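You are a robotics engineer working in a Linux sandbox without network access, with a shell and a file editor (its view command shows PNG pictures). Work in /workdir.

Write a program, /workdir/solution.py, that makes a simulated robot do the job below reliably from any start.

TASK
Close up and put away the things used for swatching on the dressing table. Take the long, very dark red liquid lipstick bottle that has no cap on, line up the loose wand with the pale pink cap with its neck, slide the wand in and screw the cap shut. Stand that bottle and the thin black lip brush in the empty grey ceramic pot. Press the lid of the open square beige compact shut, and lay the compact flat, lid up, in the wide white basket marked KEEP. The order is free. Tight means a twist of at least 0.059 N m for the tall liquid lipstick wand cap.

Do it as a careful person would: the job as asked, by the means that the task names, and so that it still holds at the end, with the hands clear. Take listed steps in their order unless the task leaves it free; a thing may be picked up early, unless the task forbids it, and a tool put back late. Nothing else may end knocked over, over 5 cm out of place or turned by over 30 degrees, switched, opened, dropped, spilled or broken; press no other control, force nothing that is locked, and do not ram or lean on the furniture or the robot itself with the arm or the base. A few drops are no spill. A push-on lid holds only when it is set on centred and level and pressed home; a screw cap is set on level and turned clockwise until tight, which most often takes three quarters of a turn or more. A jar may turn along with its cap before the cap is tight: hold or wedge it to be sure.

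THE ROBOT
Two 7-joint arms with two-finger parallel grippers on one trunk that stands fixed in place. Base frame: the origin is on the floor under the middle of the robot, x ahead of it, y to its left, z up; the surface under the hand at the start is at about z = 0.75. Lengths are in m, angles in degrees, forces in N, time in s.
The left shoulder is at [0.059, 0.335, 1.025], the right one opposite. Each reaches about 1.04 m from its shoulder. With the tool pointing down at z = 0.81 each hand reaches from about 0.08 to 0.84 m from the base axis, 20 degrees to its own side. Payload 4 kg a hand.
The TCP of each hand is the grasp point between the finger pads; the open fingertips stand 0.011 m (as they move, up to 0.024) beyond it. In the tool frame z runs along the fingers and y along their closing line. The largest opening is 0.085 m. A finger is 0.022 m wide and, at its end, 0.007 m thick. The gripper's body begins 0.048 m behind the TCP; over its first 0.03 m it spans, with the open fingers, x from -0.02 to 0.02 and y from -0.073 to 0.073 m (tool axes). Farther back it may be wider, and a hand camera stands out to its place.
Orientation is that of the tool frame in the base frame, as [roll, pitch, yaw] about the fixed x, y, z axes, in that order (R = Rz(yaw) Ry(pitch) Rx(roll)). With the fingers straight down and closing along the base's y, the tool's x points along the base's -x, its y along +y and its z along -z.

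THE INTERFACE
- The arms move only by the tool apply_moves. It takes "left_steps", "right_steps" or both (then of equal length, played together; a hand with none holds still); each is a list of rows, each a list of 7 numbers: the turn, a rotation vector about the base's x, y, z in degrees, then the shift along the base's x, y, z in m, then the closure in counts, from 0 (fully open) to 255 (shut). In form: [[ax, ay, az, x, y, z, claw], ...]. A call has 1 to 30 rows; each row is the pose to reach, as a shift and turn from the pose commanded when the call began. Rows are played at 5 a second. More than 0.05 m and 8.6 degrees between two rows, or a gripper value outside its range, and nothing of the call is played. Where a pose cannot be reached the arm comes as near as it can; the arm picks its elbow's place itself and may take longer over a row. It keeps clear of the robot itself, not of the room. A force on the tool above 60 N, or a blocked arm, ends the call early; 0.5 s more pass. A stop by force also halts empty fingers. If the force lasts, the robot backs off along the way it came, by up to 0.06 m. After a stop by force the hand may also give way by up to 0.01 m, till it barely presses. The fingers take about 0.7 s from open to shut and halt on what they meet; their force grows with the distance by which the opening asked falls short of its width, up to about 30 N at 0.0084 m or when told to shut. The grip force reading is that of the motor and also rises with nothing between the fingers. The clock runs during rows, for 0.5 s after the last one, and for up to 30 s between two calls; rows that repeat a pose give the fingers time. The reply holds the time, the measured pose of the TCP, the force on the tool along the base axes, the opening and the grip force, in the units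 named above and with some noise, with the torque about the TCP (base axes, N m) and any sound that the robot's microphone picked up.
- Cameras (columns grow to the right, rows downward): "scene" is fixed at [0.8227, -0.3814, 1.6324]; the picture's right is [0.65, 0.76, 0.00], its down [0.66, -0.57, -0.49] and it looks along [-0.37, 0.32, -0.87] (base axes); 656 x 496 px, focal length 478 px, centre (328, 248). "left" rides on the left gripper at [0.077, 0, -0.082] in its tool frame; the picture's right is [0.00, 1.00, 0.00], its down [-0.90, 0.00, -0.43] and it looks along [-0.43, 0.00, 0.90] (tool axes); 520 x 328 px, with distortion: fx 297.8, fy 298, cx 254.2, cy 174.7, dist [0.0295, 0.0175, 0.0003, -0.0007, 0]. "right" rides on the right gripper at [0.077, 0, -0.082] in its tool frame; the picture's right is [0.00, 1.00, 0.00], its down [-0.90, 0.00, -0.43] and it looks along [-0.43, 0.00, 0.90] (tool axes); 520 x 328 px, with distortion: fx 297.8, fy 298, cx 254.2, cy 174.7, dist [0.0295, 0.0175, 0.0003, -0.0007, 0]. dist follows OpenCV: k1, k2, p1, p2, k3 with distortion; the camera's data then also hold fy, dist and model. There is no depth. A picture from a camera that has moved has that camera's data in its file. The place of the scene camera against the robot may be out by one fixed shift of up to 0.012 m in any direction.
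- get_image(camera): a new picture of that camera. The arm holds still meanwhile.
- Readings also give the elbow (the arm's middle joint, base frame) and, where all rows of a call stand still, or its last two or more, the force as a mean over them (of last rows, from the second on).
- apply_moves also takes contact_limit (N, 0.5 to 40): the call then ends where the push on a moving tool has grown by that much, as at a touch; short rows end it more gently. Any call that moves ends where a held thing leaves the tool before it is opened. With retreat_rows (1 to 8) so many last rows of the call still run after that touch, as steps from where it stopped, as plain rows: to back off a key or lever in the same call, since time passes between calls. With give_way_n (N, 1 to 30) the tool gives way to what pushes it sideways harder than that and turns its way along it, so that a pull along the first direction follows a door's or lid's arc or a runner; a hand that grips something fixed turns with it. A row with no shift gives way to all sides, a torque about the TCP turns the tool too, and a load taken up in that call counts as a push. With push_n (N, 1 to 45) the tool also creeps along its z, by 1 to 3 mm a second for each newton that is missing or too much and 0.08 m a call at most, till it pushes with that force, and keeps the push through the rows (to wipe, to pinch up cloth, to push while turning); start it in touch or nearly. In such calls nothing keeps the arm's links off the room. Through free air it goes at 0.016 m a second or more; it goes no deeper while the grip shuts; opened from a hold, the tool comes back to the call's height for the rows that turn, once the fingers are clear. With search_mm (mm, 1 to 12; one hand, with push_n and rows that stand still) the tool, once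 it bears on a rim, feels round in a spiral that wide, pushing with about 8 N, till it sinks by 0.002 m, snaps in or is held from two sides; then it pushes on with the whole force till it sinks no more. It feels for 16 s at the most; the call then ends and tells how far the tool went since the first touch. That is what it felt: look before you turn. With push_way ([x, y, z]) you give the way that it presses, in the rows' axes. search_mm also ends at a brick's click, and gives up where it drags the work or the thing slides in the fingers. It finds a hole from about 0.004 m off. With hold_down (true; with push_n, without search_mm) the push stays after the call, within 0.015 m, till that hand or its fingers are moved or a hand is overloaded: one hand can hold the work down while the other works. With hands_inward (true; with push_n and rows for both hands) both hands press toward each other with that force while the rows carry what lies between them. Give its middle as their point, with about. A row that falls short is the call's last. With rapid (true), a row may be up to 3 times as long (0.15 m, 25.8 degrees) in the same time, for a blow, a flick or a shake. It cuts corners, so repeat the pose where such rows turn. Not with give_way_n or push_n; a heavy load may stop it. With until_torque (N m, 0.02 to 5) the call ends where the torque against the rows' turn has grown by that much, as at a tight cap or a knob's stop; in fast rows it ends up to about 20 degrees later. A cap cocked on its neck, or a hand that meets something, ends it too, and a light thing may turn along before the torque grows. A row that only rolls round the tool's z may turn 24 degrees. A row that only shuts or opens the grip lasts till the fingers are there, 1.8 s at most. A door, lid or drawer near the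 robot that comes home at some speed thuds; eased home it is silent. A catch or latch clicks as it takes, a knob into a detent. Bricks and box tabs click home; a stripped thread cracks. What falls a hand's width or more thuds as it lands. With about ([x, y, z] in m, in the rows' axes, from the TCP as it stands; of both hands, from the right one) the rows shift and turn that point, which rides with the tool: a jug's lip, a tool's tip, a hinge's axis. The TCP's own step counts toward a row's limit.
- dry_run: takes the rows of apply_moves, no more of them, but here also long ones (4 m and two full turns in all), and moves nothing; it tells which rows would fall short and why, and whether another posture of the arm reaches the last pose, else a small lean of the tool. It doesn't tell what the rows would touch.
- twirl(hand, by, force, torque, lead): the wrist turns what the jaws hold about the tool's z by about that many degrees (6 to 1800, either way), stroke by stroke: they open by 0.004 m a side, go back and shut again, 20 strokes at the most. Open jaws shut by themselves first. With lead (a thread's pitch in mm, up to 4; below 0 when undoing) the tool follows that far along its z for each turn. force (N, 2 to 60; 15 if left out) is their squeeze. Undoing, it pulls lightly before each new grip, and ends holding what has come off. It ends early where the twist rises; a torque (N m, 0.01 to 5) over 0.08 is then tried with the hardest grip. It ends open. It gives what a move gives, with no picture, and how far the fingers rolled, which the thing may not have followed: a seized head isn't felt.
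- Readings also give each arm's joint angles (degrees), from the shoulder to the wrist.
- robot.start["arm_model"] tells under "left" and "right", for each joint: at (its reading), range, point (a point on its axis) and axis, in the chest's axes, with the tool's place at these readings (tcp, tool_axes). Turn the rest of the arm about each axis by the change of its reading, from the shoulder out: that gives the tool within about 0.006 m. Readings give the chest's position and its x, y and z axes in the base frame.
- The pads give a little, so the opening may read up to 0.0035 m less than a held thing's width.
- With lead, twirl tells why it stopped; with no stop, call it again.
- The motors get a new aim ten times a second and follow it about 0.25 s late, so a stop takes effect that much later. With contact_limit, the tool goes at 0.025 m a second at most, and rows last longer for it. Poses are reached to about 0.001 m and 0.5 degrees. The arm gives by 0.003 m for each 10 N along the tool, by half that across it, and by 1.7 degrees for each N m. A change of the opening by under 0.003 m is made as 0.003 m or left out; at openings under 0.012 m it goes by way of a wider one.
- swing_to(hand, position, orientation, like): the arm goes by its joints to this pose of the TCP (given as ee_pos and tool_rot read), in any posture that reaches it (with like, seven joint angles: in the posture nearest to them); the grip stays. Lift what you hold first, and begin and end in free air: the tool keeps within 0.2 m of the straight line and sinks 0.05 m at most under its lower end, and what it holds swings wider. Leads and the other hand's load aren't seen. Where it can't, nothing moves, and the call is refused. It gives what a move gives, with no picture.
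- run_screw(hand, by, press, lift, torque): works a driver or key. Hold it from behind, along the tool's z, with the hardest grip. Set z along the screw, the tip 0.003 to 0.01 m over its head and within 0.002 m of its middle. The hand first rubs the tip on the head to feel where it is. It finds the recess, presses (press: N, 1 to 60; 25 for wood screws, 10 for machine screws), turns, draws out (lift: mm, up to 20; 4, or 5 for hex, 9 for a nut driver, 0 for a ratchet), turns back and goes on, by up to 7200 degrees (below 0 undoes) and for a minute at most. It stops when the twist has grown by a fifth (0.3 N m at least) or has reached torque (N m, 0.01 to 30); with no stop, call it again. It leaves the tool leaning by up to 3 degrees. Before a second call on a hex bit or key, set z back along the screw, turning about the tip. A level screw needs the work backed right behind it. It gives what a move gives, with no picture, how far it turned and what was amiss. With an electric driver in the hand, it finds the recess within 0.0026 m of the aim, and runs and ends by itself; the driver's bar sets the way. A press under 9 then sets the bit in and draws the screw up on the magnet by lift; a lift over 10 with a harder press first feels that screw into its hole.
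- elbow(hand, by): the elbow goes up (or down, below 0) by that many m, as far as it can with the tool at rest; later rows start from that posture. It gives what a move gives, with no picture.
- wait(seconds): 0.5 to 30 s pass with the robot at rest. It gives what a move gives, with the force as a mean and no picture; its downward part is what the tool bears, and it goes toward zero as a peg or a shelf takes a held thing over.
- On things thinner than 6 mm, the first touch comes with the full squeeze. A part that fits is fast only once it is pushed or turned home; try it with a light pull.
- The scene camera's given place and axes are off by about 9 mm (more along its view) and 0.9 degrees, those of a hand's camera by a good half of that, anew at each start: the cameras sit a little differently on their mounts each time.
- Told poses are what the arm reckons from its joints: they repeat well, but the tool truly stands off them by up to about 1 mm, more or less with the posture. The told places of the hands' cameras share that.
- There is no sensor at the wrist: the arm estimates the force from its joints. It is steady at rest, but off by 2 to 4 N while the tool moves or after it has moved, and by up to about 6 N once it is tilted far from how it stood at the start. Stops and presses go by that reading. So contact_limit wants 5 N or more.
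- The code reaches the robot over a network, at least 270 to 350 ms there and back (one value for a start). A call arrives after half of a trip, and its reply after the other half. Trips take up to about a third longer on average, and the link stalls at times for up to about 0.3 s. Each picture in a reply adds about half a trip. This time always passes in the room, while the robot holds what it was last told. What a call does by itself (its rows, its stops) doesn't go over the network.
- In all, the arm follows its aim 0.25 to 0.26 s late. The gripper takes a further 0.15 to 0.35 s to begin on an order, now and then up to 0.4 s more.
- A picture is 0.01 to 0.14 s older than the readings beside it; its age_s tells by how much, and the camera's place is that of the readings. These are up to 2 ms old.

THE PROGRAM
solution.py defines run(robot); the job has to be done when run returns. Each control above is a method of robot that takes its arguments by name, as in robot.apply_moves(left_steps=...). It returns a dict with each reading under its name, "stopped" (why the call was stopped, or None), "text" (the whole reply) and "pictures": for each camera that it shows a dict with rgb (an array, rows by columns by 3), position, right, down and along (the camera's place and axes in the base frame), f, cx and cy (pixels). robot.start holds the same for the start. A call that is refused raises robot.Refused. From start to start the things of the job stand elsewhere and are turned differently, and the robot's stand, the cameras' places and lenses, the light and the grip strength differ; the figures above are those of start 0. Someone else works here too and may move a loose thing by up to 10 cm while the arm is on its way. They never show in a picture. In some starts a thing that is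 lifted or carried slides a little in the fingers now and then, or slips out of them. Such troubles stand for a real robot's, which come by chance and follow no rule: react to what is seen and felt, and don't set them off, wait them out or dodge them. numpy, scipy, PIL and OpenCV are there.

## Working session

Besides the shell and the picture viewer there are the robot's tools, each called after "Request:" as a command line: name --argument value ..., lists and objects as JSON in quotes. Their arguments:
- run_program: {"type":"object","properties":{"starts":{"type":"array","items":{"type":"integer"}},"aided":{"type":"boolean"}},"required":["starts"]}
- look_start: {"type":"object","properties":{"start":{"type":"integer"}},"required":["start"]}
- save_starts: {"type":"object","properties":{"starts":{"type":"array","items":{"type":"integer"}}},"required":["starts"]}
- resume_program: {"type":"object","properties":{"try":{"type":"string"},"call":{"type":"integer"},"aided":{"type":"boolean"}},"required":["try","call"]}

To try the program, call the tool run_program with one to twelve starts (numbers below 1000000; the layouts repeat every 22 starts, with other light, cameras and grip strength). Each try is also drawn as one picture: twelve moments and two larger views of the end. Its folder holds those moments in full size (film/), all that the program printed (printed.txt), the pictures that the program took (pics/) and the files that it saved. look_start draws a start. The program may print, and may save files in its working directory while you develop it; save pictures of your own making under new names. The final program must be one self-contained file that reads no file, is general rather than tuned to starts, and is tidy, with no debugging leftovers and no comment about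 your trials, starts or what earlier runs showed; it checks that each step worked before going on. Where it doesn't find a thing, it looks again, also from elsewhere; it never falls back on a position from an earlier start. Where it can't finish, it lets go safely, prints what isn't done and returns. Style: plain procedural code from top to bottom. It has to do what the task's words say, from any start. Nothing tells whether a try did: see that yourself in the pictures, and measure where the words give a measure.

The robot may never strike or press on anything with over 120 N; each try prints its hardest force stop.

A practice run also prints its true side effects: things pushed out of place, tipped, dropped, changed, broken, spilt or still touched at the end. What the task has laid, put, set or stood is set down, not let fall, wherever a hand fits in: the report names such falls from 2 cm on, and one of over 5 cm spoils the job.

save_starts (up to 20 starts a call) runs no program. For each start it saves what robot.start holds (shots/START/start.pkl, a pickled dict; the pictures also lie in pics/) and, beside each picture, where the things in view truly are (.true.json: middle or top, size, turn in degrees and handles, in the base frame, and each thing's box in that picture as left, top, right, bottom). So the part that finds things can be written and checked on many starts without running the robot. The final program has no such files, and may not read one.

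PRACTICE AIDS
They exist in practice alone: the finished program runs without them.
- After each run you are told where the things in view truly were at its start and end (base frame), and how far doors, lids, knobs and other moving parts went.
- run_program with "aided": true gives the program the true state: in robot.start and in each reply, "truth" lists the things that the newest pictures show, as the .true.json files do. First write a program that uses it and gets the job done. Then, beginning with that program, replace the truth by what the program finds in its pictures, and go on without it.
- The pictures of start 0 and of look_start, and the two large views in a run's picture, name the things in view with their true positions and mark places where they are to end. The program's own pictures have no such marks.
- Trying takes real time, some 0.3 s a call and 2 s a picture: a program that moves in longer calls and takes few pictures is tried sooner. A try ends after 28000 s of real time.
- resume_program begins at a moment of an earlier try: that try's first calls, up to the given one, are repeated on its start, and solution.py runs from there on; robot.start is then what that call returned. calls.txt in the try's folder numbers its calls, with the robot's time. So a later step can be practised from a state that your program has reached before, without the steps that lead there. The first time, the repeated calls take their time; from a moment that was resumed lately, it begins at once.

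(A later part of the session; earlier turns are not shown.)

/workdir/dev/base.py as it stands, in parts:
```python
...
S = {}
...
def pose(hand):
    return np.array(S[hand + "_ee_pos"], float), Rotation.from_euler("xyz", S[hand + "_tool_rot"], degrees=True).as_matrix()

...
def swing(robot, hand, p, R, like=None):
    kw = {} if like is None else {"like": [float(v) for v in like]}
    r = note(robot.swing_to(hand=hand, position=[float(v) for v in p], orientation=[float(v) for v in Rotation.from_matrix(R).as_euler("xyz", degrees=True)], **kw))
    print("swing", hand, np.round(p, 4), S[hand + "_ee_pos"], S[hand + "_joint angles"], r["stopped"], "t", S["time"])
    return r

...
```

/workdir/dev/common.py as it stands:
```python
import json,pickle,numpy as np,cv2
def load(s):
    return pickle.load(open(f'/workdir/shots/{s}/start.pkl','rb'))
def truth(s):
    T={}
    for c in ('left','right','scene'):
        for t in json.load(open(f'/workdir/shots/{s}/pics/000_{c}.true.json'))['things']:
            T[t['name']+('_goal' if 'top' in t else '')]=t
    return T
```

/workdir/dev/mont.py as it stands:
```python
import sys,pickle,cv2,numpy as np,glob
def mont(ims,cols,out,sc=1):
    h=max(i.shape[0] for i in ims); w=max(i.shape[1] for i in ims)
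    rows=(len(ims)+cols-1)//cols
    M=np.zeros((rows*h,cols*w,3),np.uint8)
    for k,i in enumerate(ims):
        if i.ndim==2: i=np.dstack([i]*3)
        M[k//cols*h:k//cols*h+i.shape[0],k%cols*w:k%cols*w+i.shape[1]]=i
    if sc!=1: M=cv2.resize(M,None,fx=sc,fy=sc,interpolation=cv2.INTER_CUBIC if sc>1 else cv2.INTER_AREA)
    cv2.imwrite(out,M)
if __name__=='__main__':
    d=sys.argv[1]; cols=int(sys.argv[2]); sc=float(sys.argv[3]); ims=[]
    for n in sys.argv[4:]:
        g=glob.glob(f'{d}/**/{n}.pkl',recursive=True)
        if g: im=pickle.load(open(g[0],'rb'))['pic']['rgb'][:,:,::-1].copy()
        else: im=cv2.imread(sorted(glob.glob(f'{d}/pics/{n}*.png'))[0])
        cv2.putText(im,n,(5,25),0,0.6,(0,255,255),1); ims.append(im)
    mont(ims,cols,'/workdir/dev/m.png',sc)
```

Request:
resume_program --try "008_start22" --call 43 --aided true

```text
start 22: the program ran to its end; ended at 255 s after 38 calls; force stops 0; side effects: liquid is still touched; picture: runs/009_start22/film.png
truly, at the start (base frame, m): lip brush middle [0.403, -0.23, 0.753], turned -90.0 degrees; brush pot top [0.732, -0.295, 0.754], turned 94.0 degrees; tall liquid lipstick middle [0.434, 0.1, 0.758], turned -90.0 degrees; blush compact lid middle [0.584, 0.016, 0.793], turned to 80.0 degrees (shut 0.0, open 135.0); blush compact middle [0.553, 0.01, 0.754], turned -78.0 degrees; keep basket top [0.698, 0.1, 0.752], turned -90.0 degrees; tall liquid lipstick wand cap middle [0.485, 0.24, 0.758], turned -90.0 degrees; brush pot middle [0.732, -0.295, 0.792], turned 94.0 degrees; cooler door middle [0.787, -0.365, 0.88], turned to 0.0 degrees (shut 0.0, open 115.0); keep basket middle [0.698, 0.1, 0.778], turned -90.0 degrees; round liquid lipstick middle [0.646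, 0.399, 0.758], turned -139.0 degrees
truly, at the end (base frame, m): brush pot top [0.732, -0.295, 0.754], turned 94.0 degrees; tall liquid lipstick middle [0.478, -0.105, 0.796], turned 163.0 degrees; blush compact lid middle [0.584, 0.016, 0.793], turned to 80.0 degrees (shut 0.0, open 135.0); blush compact middle [0.553, 0.01, 0.754], turned -78.0 degrees; keep basket top [0.698, 0.1, 0.752], turned -90.0 degrees; tall liquid lipstick wand cap middle [0.478, -0.1, 0.808], turned 71.0 degrees; keep basket middle [0.698, 0.1, 0.778], turned -90.0 degrees; right unit top drawer middle [0.605, -0.29, 0.612], slid to 0.0 (shut 0.0, open 0.4); brush pot middle [0.732, -0.295, 0.792], turned 94.0 degrees; cooler door middle [0.787, -0.365, 0.88], turned to 0.0 degrees (shut 0.0, open 115.0); desk calendar middle [0.87, -0.205, 0.785], turned -90.0 degrees
truly, parts that move: blush compact lid turns from 0 (shut) to 135 (open) degrees: 80 at the start, 80 to 80 on the way, 80 at the end; cooler door turns from 0 (shut) to 115 (open) degrees: 0 at the start, 0 to 0 on the way, 0 at the end; lipstick carton flap turns from 0 (shut) to 170 (open) degrees: -0 at the start, -0 to -0 on the way, -0 at the end; lipstick carton flap turns from 0 (shut) to 170 (open) degrees: -0 at the start, -0 to -0 on the way, -0 at the end; lipstick twist barrel turns from 0 (shut) to 360 (open) degrees: -0 at the start, -0 to -0 on the way, -0 at the end; lipstick carton flap turns from 0 (shut) to 170 (open) degrees: -0 at the start, -0 to -0 on the way, -0 at the end; right unit top drawer slides from 0 (shut) to 400 (open) mm: 0 at the start, 0 to 0 on the way, 0 at the end; parcel scale tare button slides from 0 (shut) to 2 (open) mm: -0 at the start, -0 to -0 on the way, -0 at the end
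t_mean force': [-2.36, -0.38, -0.97], 'fingers rolled': 42.0, 'strokes': 2} [26.4, 41.8, -13.2, 88.0, -15.6, 40.4, -23.1] [-0.0006 -0.0024 -0.0217] 141.5
    left [0.3 0.5 1.5] axT 0.064 right [-2.7 -0.4 -1.1] axT -0.492 | cap 80.0 23 bot 165.0 23 d 0.013
0.075 the twist at the wrist rose to the torque asked for {'right_mean force': [-2.33, -0.44, -0.67], 'fingers rolled': 2.0, 'strokes': 2} [28.0, 41.4, -10.7, 87.9, -17.8, 40.9, -30.3] [ 0.0006 -0.002  -0.0228] 156.8
    left [-0.8  1.   1.5] axT 0.035 right [-2.5 -0.3 -0.8] axT -0.653 | cap 77.0 23 bot 165.0 23 d 0.013
0.1 the twist at the wrist rose to the torque asked for {'right_mean force': [-1.7, -0.82, -1.19], 'fingers rolled': 2.0, 'strokes': 2} [27.8, 41.6, -11.4, 87.6, -16.6, 40.9, -27.4] [ 0.0006 -0.0019 -0.0215] 172.3
    left [-1.1  0.6  1.1] axT 0.085 right [-1.8 -0.6 -1.2] axT -0.403 | cap 76.0 23 bot 165.0 23 d 0.013
0.15 the twist at the wrist rose to the torque asked for {'right_mean force': [-1.33, -0.19, -1.0], 'fingers rolled': 2.0, 'strokes': 2} [26.3, 41.6, -13.5, 88.2, -15.2, 39.9, -21.5] [ 0.0001 -0.0021 -0.022 ] 187.9
    left [0.1 0.  2.6] axT 0.023 right [-1.5 -0.2 -1. ] axT -0.362 | cap 76.0 23 bot 165.0 23 d 0.013
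0.2 the twist at the wrist rose to the torque asked for {'right_mean force': [-1.27, 0.22, 0.63], 'fingers rolled': 11.0, 'strokes': 2} [24.5, 42.3, -16.1, 87.6, -12.9, 40.3, -13.7] [ 0.0011 -0.002  -0.0223] 204.0
    left [-1.2  0.7  1.4] axT 0.137 right [-1.5  0.1  0.5] axT -0.415 | cap 74.0 22 bot 164.0 22 d 0.013
0.3 None {'right_mean force': [-2.03, -0.46, -0.01], 'fingers rolled': 120.0, 'strokes': 2} [11.0, 48.0, -40.9, 87.7, 16.8, 39.9, 61.5] [ 0.0007 -0.0041 -0.0221] 218.0
    left [-0.8  0.   1.5] axT 0.107 right [-1.9 -0.5 -0.3] axT -0.596 | cap 71.0 22 bot 164.0 22 d 0.013
0.45 None {'right_mean force': [-2.78, -0.84, 0.09], 'fingers rolled': 120.0, 'strokes': 2} [11.2, 48.1, -40.7, 87.3, 16.6, 40.4, 61.8] [ 0.0009 -0.0033 -0.0221] 233.7
    left [-1.3  0.1  2.8] axT 0.158 right [-3.  -0.7 -0.1] axT -0.651 | cap 71.0 22 bot 163.0 22 d 0.013
0.7 None {'right_mean force': [-1.42, -1.7, 0.56], 'fingers rolled': 120.0, 'strokes': 2} [11.6, 47.9, -40.4, 87.3, 16.2, 40.3, 61.5] [-0.0001 -0.0022 -0.0221] 248.6
    left [-0.1  0.2  0.8] axT 0.084 right [-1.3 -1.6  0.4] axT -0.376 | cap 71.0 22 bot 163.0 22 d 0.013
move left [ 0.4812 -0.064   0.9046] [0.4 0.  0.5] 0.22  F [-0.2, 0.2, 1.4] T [0.07, 0.16, -0.1] w 0.0295 0.1 [26, 37, -10, 86, -17, 46, -32] t 254.3
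```

```bash
cd /workdir; D=$(ls -d runs/* | tail -1); head -12 $D/printed.txt | cut -c1-300
```

```text
0.075 None {'right_mean force': [-2.15, -0.9, 0.14], 'fingers rolled': 120.0, 'strokes': 2} [8.8, 50.4, -46.8, 86.9, 24.6, 42.2, 55.2] [-0.0003 -0.002  -0.0218] 77.9
    left [-1.5 -1.   2. ] axT 0.115 right [-2.2 -1.1  0. ] axT -0.511 | cap 136.0 23 bot 165.0 23 d 0.0153
0.075 None {'right_mean force': [-2.77, 0.13, -0.81], 'fingers rolled': 120.0, 'strokes': 2} [10.0, 49.1, -43.7, 87.1, 20.2, 41.2, 58.9] [-0.     -0.003  -0.0224] 92.5
    left [-1.2 -0.3  2.3] axT 0.051 right [-3.2 -0.2 -0.6] axT -0.726 | cap 12.0 23 bot 165.0 23 d 0.0149
0.075 None {'right_mean force': [-3.02, 0.17, -0.37], 'fingers rolled': 120.0, 'strokes': 2} [11.2, 48.5, -41.7, 87.1, 18.3, 40.7, 60.1] [-0.     -0.0019 -0.0211] 107.0
    left [-0.1  1.2  1. ] axT -0.004 right [-3.3 -0.1 -0.3] axT -0.765 | cap -107.0 23 bot 165.0 23 d 0.0139
0.075 None {'right_mean force': [-3.09, 0.22, -0.07], 'fingers rolled': 120.0, 'strokes': 2} [10.8, 48.3, -41.7, 87.4, 17.7, 40.5, 60.9] [-0.0002 -0.0031 -0.0224] 121.7
    left [-0.5 -0.7  1.4] axT -0.097 right [-3.4 -0.2  0. ] axT -0.641 | cap 135.0 23 bot 165.0 23 d 0.013
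0.075 the twist at the wrist rose to the torque asked for {'right_mean force': [-2.36, -0.38, -0.97], 'fingers rolled': 42.0, 'strokes': 2} [26.4, 41.8, -13.2, 88.0, -15.6, 40.4, -23.1] [-0.0006 -0.0024 -0.0217] 141.5
    left [0.3 0.5 1.5] axT 0.064 right [-2.7 -0.4 -1.1] axT -0.492 | cap 80.0 23 bot 165.0 23 d 0.013
0.075 the twist at the wrist rose to the torque asked for {'right_mean force': [-2.33, -0.44, -0.67], 'fingers rolled': 2.0, 'strokes': 2} [28.0, 41.4, -10.7, 87.9, -17.8, 40.9, -30.3] [ 0.0006 -0.002  -0.0228] 156.8
    left [-0.8  1.   1.5] axT 0.035 right [-2.5 -0.3 -0.8] axT -0.653 | cap 77.0 23 bot 165.0 23 d 0.013
```

```bash
cd /workdir
cat > dev/v1.py <<'E'
from common import *
from scipy.spatial.transform import Rotation
from scipy.optimize import minimize
from mont import mont
def project(view, pts):
    c = (np.asarray(pts) - view["position"]) @ view["axes"]
    x, y = np.moveaxis(c[..., :2] / np.maximum(c[..., 2:], 0.005), -1, 0)
    k1, k2, p1, p2, k3 = view["dist"]
    r2 = np.minimum(x * x + y * y, 2.0)
    g = 1 + r2 * (k1 + r2 * (k2 + r2 * k3))
    return np.stack([view["cx"] + view["f"] * (x * g + 2 * p1 * x * y + p2 * (r2 + 2 * x * x)), view["cy"] + view["fy"] * (y * g + p1 * (r2 + 2 * y * y) + 2 * p2 * x * y)], -1)
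def tool_view(pic,S,hand):
    p=np.array(S[hand+'_ee_pos']);R=Rotation.from_euler('xyz',S[hand+'_tool_rot'],degrees=True).as_matrix()
    return dict(pic,position=R.T@(pic['position']-p),axes=R.T@np.column_stack([pic['right'],pic['down'],pic['along']]))
def sample(img,px):
    from scipy.ndimage import map_coordinates
    return map_coordinates(img,[px[...,1],px[...,0]],order=1,mode='nearest')
def tip(w): return np.interp(w,[0,.018,.035,.05,.065,.085],[.024,.0243,.0232,.0212,.018,.011])
def edges(w):
    t=tip(w);E=[]
    for s in (-1,1):
        for z in np.linspace(t-0.005,t-0.02,10): E.append(([-0.011,s*w/2,z],[0,0,s]))
        for x in np.linspace(-0.006,0.006,10): E.append(([x,s*w/2,t],[s,0,0]))
        for a in np.radians([15,30,45,60,75]):
            E.append(([-0.007-0.004*np.sin(a),s*w/2,t-0.004+0.004*np.cos(a)],[s*np.cos(a),0,s*np.sin(a)]))
    return np.array([e[0] for e in E]),np.array([e[1] for e in E])
if __name__=='__main__':
    ims=[]
    for n in ('f0','f120','f200'):
        d=pickle.load(open(f'../runs/003_start0/{n}.pkl','rb')); v=tool_view(d['pic'],d['S'],'right'); w=d['S']['right_grip_width']
        print(v['position'],v['axes'].T.round(4).tolist())
        g=cv2.GaussianBlur(v['rgb'].mean(2).astype('f4'),(0,0),1)
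        P,T=edges(w)
        def score(sh,dl):
            a=project(v,P-sh[...,None,:]);t=project(v,P+1e-4*T-sh[...,None,:])-a;t/=np.linalg.norm(t,axis=-1,keepdims=True);nn=np.stack([t[...,1],-t[...,0]],-1)
            return (sample(g,a+dl*nn)-sample(g,a-dl*nn)).mean(-1)
        G=np.stack(np.meshgrid(*[np.arange(-0.012,0.0121,0.001)]*3),-1).reshape(-1,3)
        s=score(G,3);sh=G[s.argmax()]
        sh=minimize(lambda q:-score(q/1e3,1),sh*1e3,method='Nelder-Mead').x/1e3;print(sh,s.max(),s.min())
        im=cv2.resize(v['rgb'][:,:,::-1],None,fx=4,fy=4,interpolation=cv2.INTER_CUBIC)
        t=tip(w);X=[[0.011,s*(w/2+dy),z] for s in(-1,1) for dy in (0,0.0075) for z in (t-0.004,t-0.02,t-0.0375)]
        for q in project(v,np.vstack([P,X])-sh): cv2.circle(im,tuple(np.round(q*4+1.5).astype(int)),2,(0,0,255),-1)
        ims.append(im[840:,200:1900])
    mont(ims,1,'m.png')
E
cd dev; python3 v1.py
```

```text
[ 0.07715097 -0.0004     -0.08256984] [[0.0009, 1.0, -0.0002], [-0.9026, 0.0007, -0.4306], [-0.4306, 0.0006, 0.9026]]
[0.00116046 0.00174593 0.00322156] 110.09752 -20.78261
[ 0.07715097 -0.0004     -0.08256984] [[0.001, 1.0, -0.0003], [-0.9027, 0.0008, -0.4304], [-0.4305, 0.0007, 0.9026]]
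[0.0007745 0.0017295 0.00357  ] 94.90159 -22.782795
[ 0.07715097 -0.0005     -0.08256984] [[0.0009, 1.0, -0.0002], [-0.9026, 0.0007, -0.4305], [-0.4305, 0.0006, 0.9026]]
[0.00144759 0.00182245 0.00206524] 91.73846 -27.416498
```

View /workdir/dev/m.png

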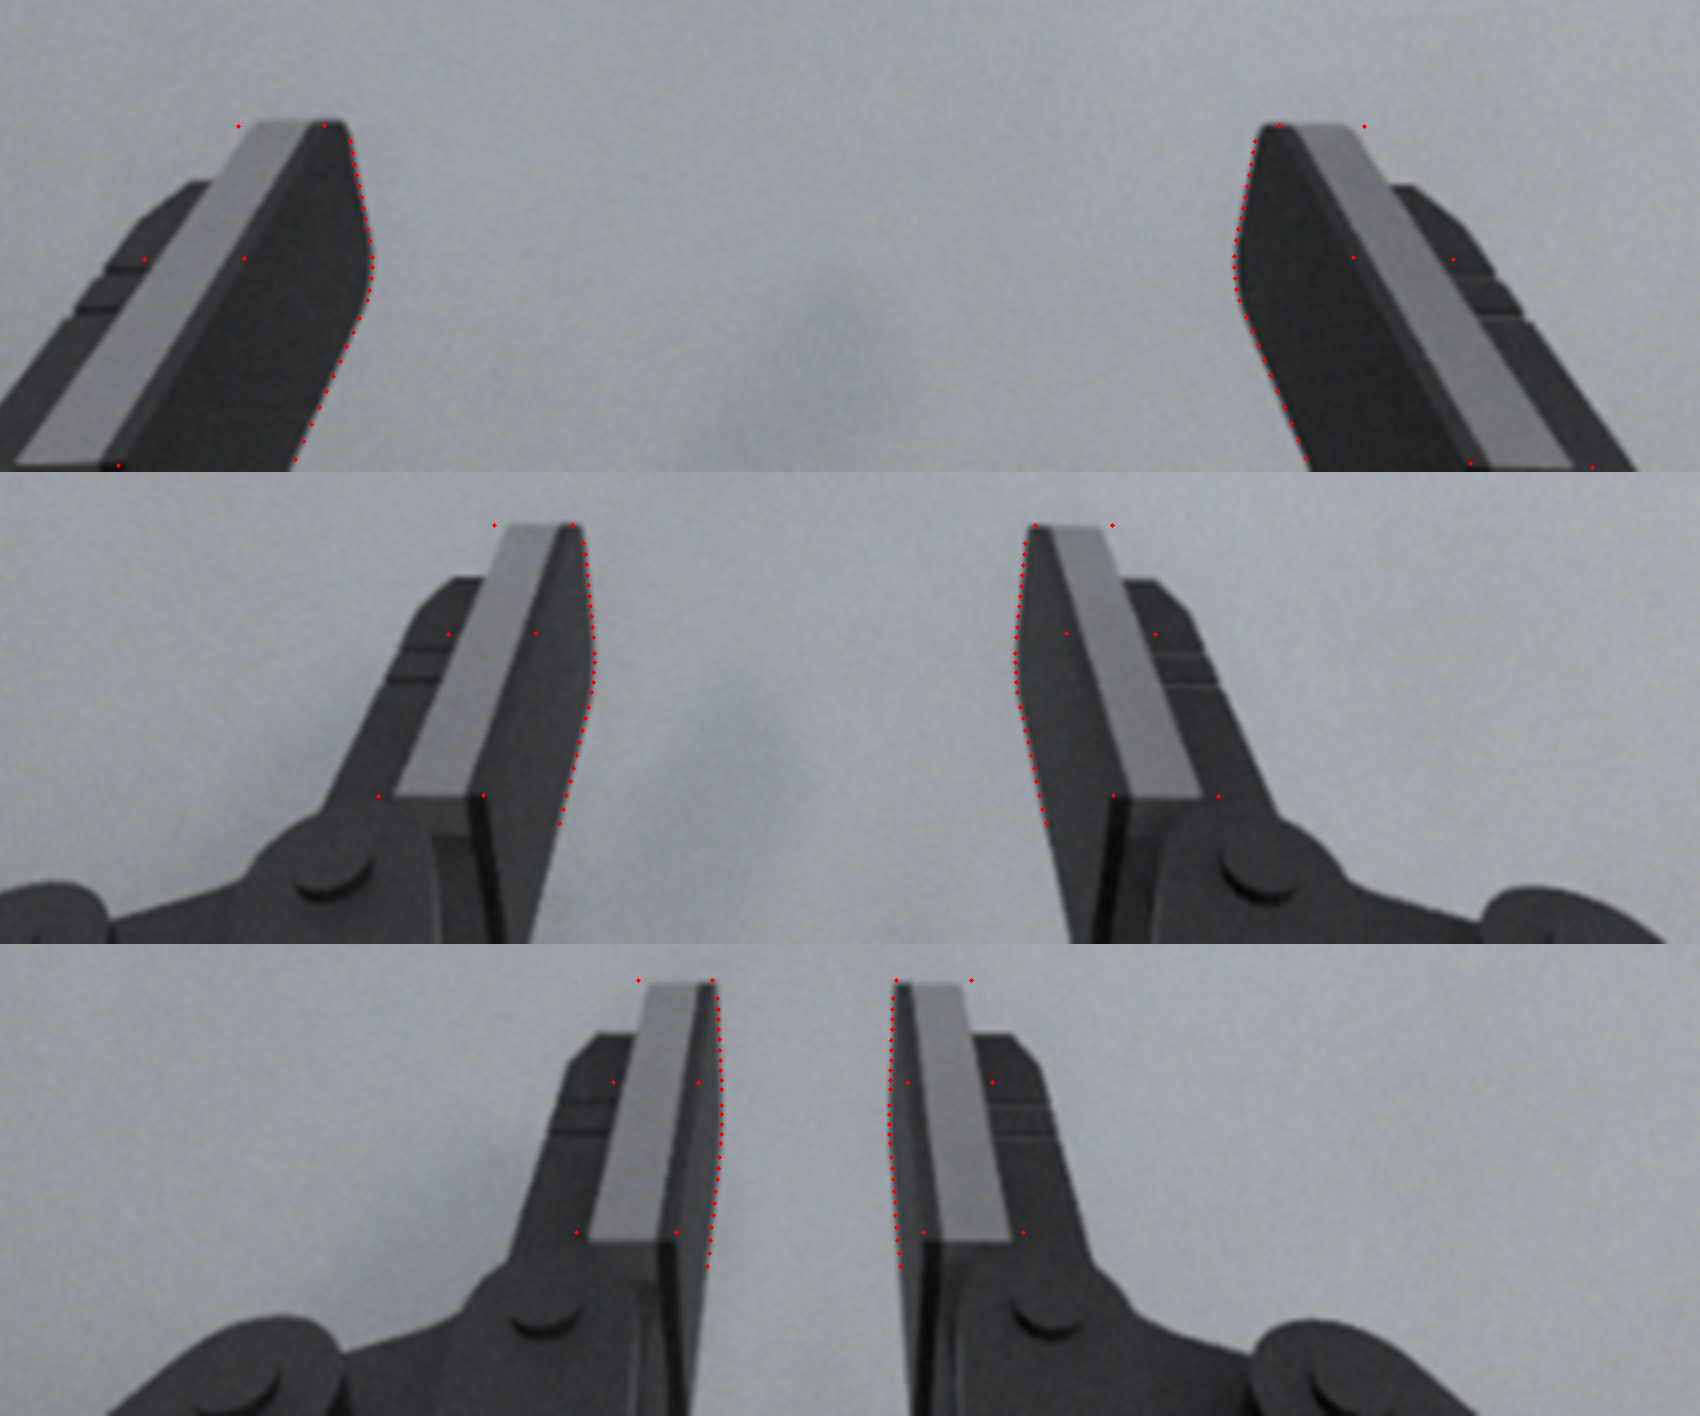

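```bash
cd /workdir; ls; ls dev; wc -l dev/*.py
```

```text
dev
pics
runs
shots
solution.py
start0
base.py
common.py
e1.py
e2.py
e3.py
e4.py
e5.py
e6.py
k1.py
k2.py
kin.py
m.png
m0.png
m1.png
m2.png
m3.png
mont.py
tab.py
v1.py
  156 dev/base.py
    9 dev/common.py
   23 dev/e1.py
   39 dev/e2.py
   25 dev/e3.py
   27 dev/e4.py
   45 dev/e5.py
   21 dev/e6.py
   22 dev/k1.py
   21 dev/k2.py
   39 dev/kin.py
   18 dev/mont.py
    9 dev/tab.py
   44 dev/v1.py
  498 total
```

```bash
cd /workdir; cat dev/base.py; cat dev/e5.py
```

```text
import pickle
import cv2
import numpy as np
from scipy.spatial.transform import Rotation

S = {}
UP = np.array([0, 0, 1.0])

def note(reply):
    S.update({k: v for k, v in reply.items() if k != "pictures"})
    return reply

def pose(hand):
    return np.array(S[hand + "_ee_pos"], float), Rotation.from_euler("xyz", S[hand + "_tool_rot"], degrees=True).as_matrix()

def unit(v):
    v = np.asarray(v, float)
    return v / np.linalg.norm(v)

def frame(z, x):
    z = unit(z); x = unit(np.asarray(x, float) - z * np.dot(x, z))
    return np.column_stack([x, np.cross(z, x), z])

def turn(axis, deg):
    return Rotation.from_rotvec(unit(axis) * np.radians(deg)).as_matrix()

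CLAW = {"left": 0, "right": 0}

def rows_to(hand, p, R=None, step=0.04, ang=8.0):
    p0, R0 = pose(hand)
    d = np.asarray(p, float) - p0
    rv = np.zeros(3) if R is None else Rotation.from_matrix(R @ R0.T).as_rotvec(degrees=True)
    n = int(max(1, np.ceil(np.linalg.norm(d) / step), np.ceil(np.linalg.norm(rv) / ang)))
    return [[*map(float, rv * k / n), *map(float, d * k / n), CLAW[hand]] for k in range(1, n + 1)]

def move(robot, hand, p, R=None, step=0.04, **kw):
    r = note(robot.apply_moves(**{hand + "_steps": rows_to(hand, p, R, step)}, **kw))
    p1, R1 = pose(hand)
    print("move", hand, np.round(p, 4), "err", np.round((p1 - p) * 1000, 1), None if R is None else round(np.degrees(Rotation.from_matrix(R @ R1.T).magnitude()), 2), r["stopped"], "F", S[hand + "_ft_force"], "T", S[hand + "_ft_torque"], "w", S[hand + "_grip_width"], S[hand + "_joint angles"], "t", S["time"])
    return r

def swing(robot, hand, p, R, like=None):
    kw = {} if like is None else {"like": [float(v) for v in like]}
    r = note(robot.swing_to(hand=hand, position=[float(v) for v in p], orientation=[float(v) for v in Rotation.from_matrix(R).as_euler("xyz", degrees=True)], **kw))
    print("swing", hand, np.round(p, 4), S[hand + "_ee_pos"], S[hand + "_joint angles"], r["stopped"], "t", S["time"])
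    return r

def grip(robot, hand, c, n=1):
    CLAW[hand] = c
    r = note(robot.apply_moves(**{hand + "_steps": [[0, 0, 0, 0, 0, 0, c]] * n}))
    print("grip", hand, c, S[hand + "_grip_width"], S[hand + "_grip_force"], "F", S[hand + "_ft_force"], "t", S["time"])
    return r

def snap(robot, cam, name):
    r = note(robot.get_image(camera=cam))
    pic = r["pictures"][cam]
    pickle.dump({"pic": pic, "S": dict(S), "cam": cam}, open(name + ".pkl", "wb"))
    return pic

TR = {}
def truth():
    for t in S.get("truth") or []:
        if "top" not in t:
            TR[t["name"]] = t
    return TR

def extra(r):
    return {k: v for k, v in r.items() if k not in ("text", "pictures", "truth", "time", "stopped") and not any(s in k for s in ("ee_pos", "tool_rot", "ft_", "grip_", "joint", "elbow", "chest", "stopped in"))}

def course(start, goal, wind=0, step=0.04):
    (p0, R0), (p1, R1) = start, goal
    lean = Rotation.align_vectors([R1[:, 2]], [R0[:, 2]])[0]
    roll = Rotation.from_matrix((lean.as_matrix() @ R0).T @ R1).as_rotvec()[2]
    roll -= wind * np.copysign(2 * np.pi, roll)
    n = int(np.ceil(max(1, np.linalg.norm(p1 - p0) / step, np.degrees(np.hypot(lean.magnitude(), roll)) / 8)))
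    return [(p0 + (p1 - p0) * t, (lean ** t).as_matrix() @ R0 @ turn(UP, np.degrees(roll) * t)) for t in np.arange(1, n + 1) / n]

def rows(start, poses, claw):
    return [[*Rotation.from_matrix(R @ start[1].T).as_rotvec(degrees=True).tolist(), *(p - start[0]).tolist(), claw] for p, R in poses]

def reaches(robot, hand, poses):
    few = poses[::-1][::len(poses) // 29 + 1][::-1]
    r = robot.dry_run(**{hand + "_steps": rows(pose(hand), few, CLAW[hand])})
    ok = hand + " hand would fall short" not in r
    if not ok: print("  dry:", r["text"][:250])
    return ok

def report(tag, hand, r, p=None, R=None):
    p1, R1 = pose(hand)
    print(tag, hand, np.round(p1, 4), "" if p is None else np.round((p1 - p) * 1000, 1), "" if R is None else round(np.degrees(Rotation.from_matrix(R @ R1.T).magnitude()), 2), (r["stopped"] or "")[:70], "F", S[hand + "_ft_force"], "T", S[hand + "_ft_torque"], "w", S[hand + "_grip_width"], S[hand + "_grip_force"], [int(a) for a in S[hand + "_joint angles"]], "t", S["time"], extra(r) or "")

def move(robot, hand, p, R=None, step=0.04, **kw):
    start = pose(hand); p = np.asarray(p, float); R = start[1] if R is None else R
    poses = course(start, (p, R), 0, step)
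    if Rotation.from_matrix(R @ start[1].T).magnitude() > 0.1 and not reaches(robot, hand, poses):
        other = course(start, (p, R), 1, step)
        if reaches(robot, hand, other): poses = other
    for k in range(0, len(poses), 30):
        r = note(robot.apply_moves(**{hand + "_steps": rows(start, poses[k:k + 30], CLAW[hand])}, **kw))
        if r["stopped"]: break
        start = poses[k:k + 30][-1]
    report("move", hand, r, p, R)
    return r

def claw(w):
    return int(np.clip(round(255 * (1 - w / 0.085)), 0, 255))

def pick(robot, hand, point, along, tilt, opening=0.035):
    t = np.radians(tilt)
    R = frame(-np.cos(t) * UP + np.sin(t) * along, along)
    p = point - along * 0.0136 * np.sin(t)
    p[2] = 0.75 + 0.0232 * np.cos(t) + 0.011 * abs(np.sin(t))
    CLAW[hand] = claw(opening)
    move(robot, hand, p + 0.1 * UP, R)
    move(robot, hand, p + 0.025 * UP, R); snap(robot, hand, f"pre_{hand}_{int(S['time'])}")
    move(robot, hand, p + 0.005 * UP, R)
    move(robot, hand, p - 0.005 * UP, R, step=0.002, contact_limit=5)
    move(robot, hand, pose(hand)[0] + 0.0017 * UP, R)
    grip(robot, hand, 255)
    p, R = pose(hand)
    held = R.T @ (point - p), R.T @ along
    held[0][1] = 0; held[1][1] = 0
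    snap(robot, hand, f"got_{hand}_{int(S['time'])}")
    move(robot, hand, p + 0.08 * UP, R, step=0.02)
    return held

def holding(held, point, along, radial):
    local = frame(held[1], [0, 0, -1]); R = frame(along, radial) @ local.T
    return point - R @ held[0], R

SIDE = {"left": 1, "right": -1}
def shoulder(hand): return np.array([0.059, 0.335 * SIDE[hand], 1.025])

def lean_and_yaw(hand, p, R):
    lean = Rotation.align_vectors([R[:, 2]], [-UP])[0]
    x = lean.inv().apply(R[:, 0])
    out = p - 0.15 * R[:, 2] - shoulder(hand)
    middle = np.degrees(np.arctan2(out[1], out[0])) - 25 * SIDE[hand]
    return lean.as_rotvec(), middle + (np.degrees(np.arctan2(x[1], x[0])) - middle + 180) % 360 - 180

def course(hand, start, goal, step=0.04):
    (l0, y0), (l1, y1) = lean_and_yaw(hand, *start), lean_and_yaw(hand, *goal)
    if abs(y1 - y0) > 340: y1 -= np.copysign(360, y1 - y0)
    n = int(np.ceil(max(1, np.linalg.norm(goal[0] - start[0]) / step, (np.degrees(np.linalg.norm(l1 - l0)) + abs(y1 - y0)) / 8)))
    D = frame(-UP, [1, 0, 0])
    return [(start[0] + (goal[0] - start[0]) * t, Rotation.from_rotvec(l0 + (l1 - l0) * t).as_matrix() @ turn(UP, y0 + (y1 - y0) * t) @ D) for t in np.arange(1, n + 1) / n]

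def move(robot, hand, p, R=None, step=0.04, **kw):
    start = pose(hand); p = np.asarray(p, float); R = start[1] if R is None else R
    poses = course(hand, start, (p, R), step)
    for k in range(0, len(poses), 22):
        r = note(robot.apply_moves(**{hand + "_steps": rows(start, poses[k:k + 22], CLAW[hand])}, **kw))
        if r["stopped"]: break
        start = poses[k:k + 22][-1]
    report("move", hand, r, p, R)
    return r
def both(robot, tag, u, secs=1.0):
    note(robot.wait(seconds=secs))
    out = []
    for h in ("left", "right"):
        p, R = pose(h); F = np.array(S[h + "_ft_force"]); T = np.array(S[h + "_ft_torque"])
        out += [h, F, "axT", round(T @ u, 3)]
    t = truth(); a, b = t["tall liquid lipstick wand cap"], t["tall liquid lipstick"]
    print(tag, *out, "| cap", a["yaw"], a["tilt"], "bot", b["yaw"], b["tilt"], "d", round((np.array(a["centre"]) - b["centre"]) @ u, 4))
def direction(e, az):
    e, az = np.radians([e, az]); return np.array([np.cos(e) * np.cos(az), np.cos(e) * np.sin(az), np.sin(e)])
def run(robot):
    note(robot.start)
    T = dict(truth()); X = np.array([1.0, 0, 0])
    w = np.array(T["tall liquid lipstick wand cap"]["centre"]); b = np.array(T["tall liquid lipstick"]["centre"]); w[2] = b[2] = 0.7585
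    hw = pick(robot, "left", w - X * 0.039, X, 22)
    move(robot, "left", [0.47, 0.32, 0.9])
    hb = pick(robot, "right", b + X * 0.006, -X, 0)
    u = direction(25, 150); n = unit(UP - u * u[2])
    rL, rR = turn(u, 45) @ n, turn(u, -45) @ n
    N = np.array([0.48, -0.08, 0.825])
    move(robot, "right", *holding(hb, N - 0.052 * u, u, rR))
    def wand_at(gap, **kw):
        return move(robot, "left", *holding(hw, N + (0.086 + gap) * u, -u, rL), **kw)
    for gap in (0.03, 0.012, 0.004):
        wand_at(gap)
        snap(robot, "left", f"L{int(gap*1000)}"); snap(robot, "right", f"R{int(gap*1000)}")
    wand_at(-0.012, step=0.002, contact_limit=5)
    wand_at(-0.085, step=0.004, contact_limit=6)
    snap(robot, "left", f"Lend"); snap(robot, "right", f"Rend")
    both(robot, "in", u)
    grip(robot, "left", claw(0.035))
    move(robot, "left", pose("left")[0] + 0.04 * u)
    move(robot, "left", pose("left")[0] + 0.06 * UP + 0.05 * u)
    u = direction(68, 85); N = np.array([0.48, -0.08, 0.865])
    move(robot, "right", *holding(hb, N - 0.052 * u, u, UP))
    p, R = pose("right"); u = R[:, 0]; N = p + R @ hb[0] + 0.052 * u
    R = frame(-u, turn(UP, 10) @ X)
    move(robot, "left", N + 0.07 * u, R); snap(robot, "left", f"Lt"); snap(robot, "right", f"Rt")
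    both(robot, "open", u)
    for tq in [0.075] * 6 + [0.1, 0.15, 0.2, 0.3, 0.45, 0.7]:
        CLAW["left"] = claw(0.03)
        move(robot, "left", N + 0.022 * u, R, step=0.01)
        r = note(robot.twirl(hand="left", by=120, force=15, lead=2.0, torque=tq))
        report(f"twirl {tq}", "left", r); both(robot, "after", u)
    move(robot, "left", N + 0.07 * u, R); snap(robot, "right", f"Rz")
```

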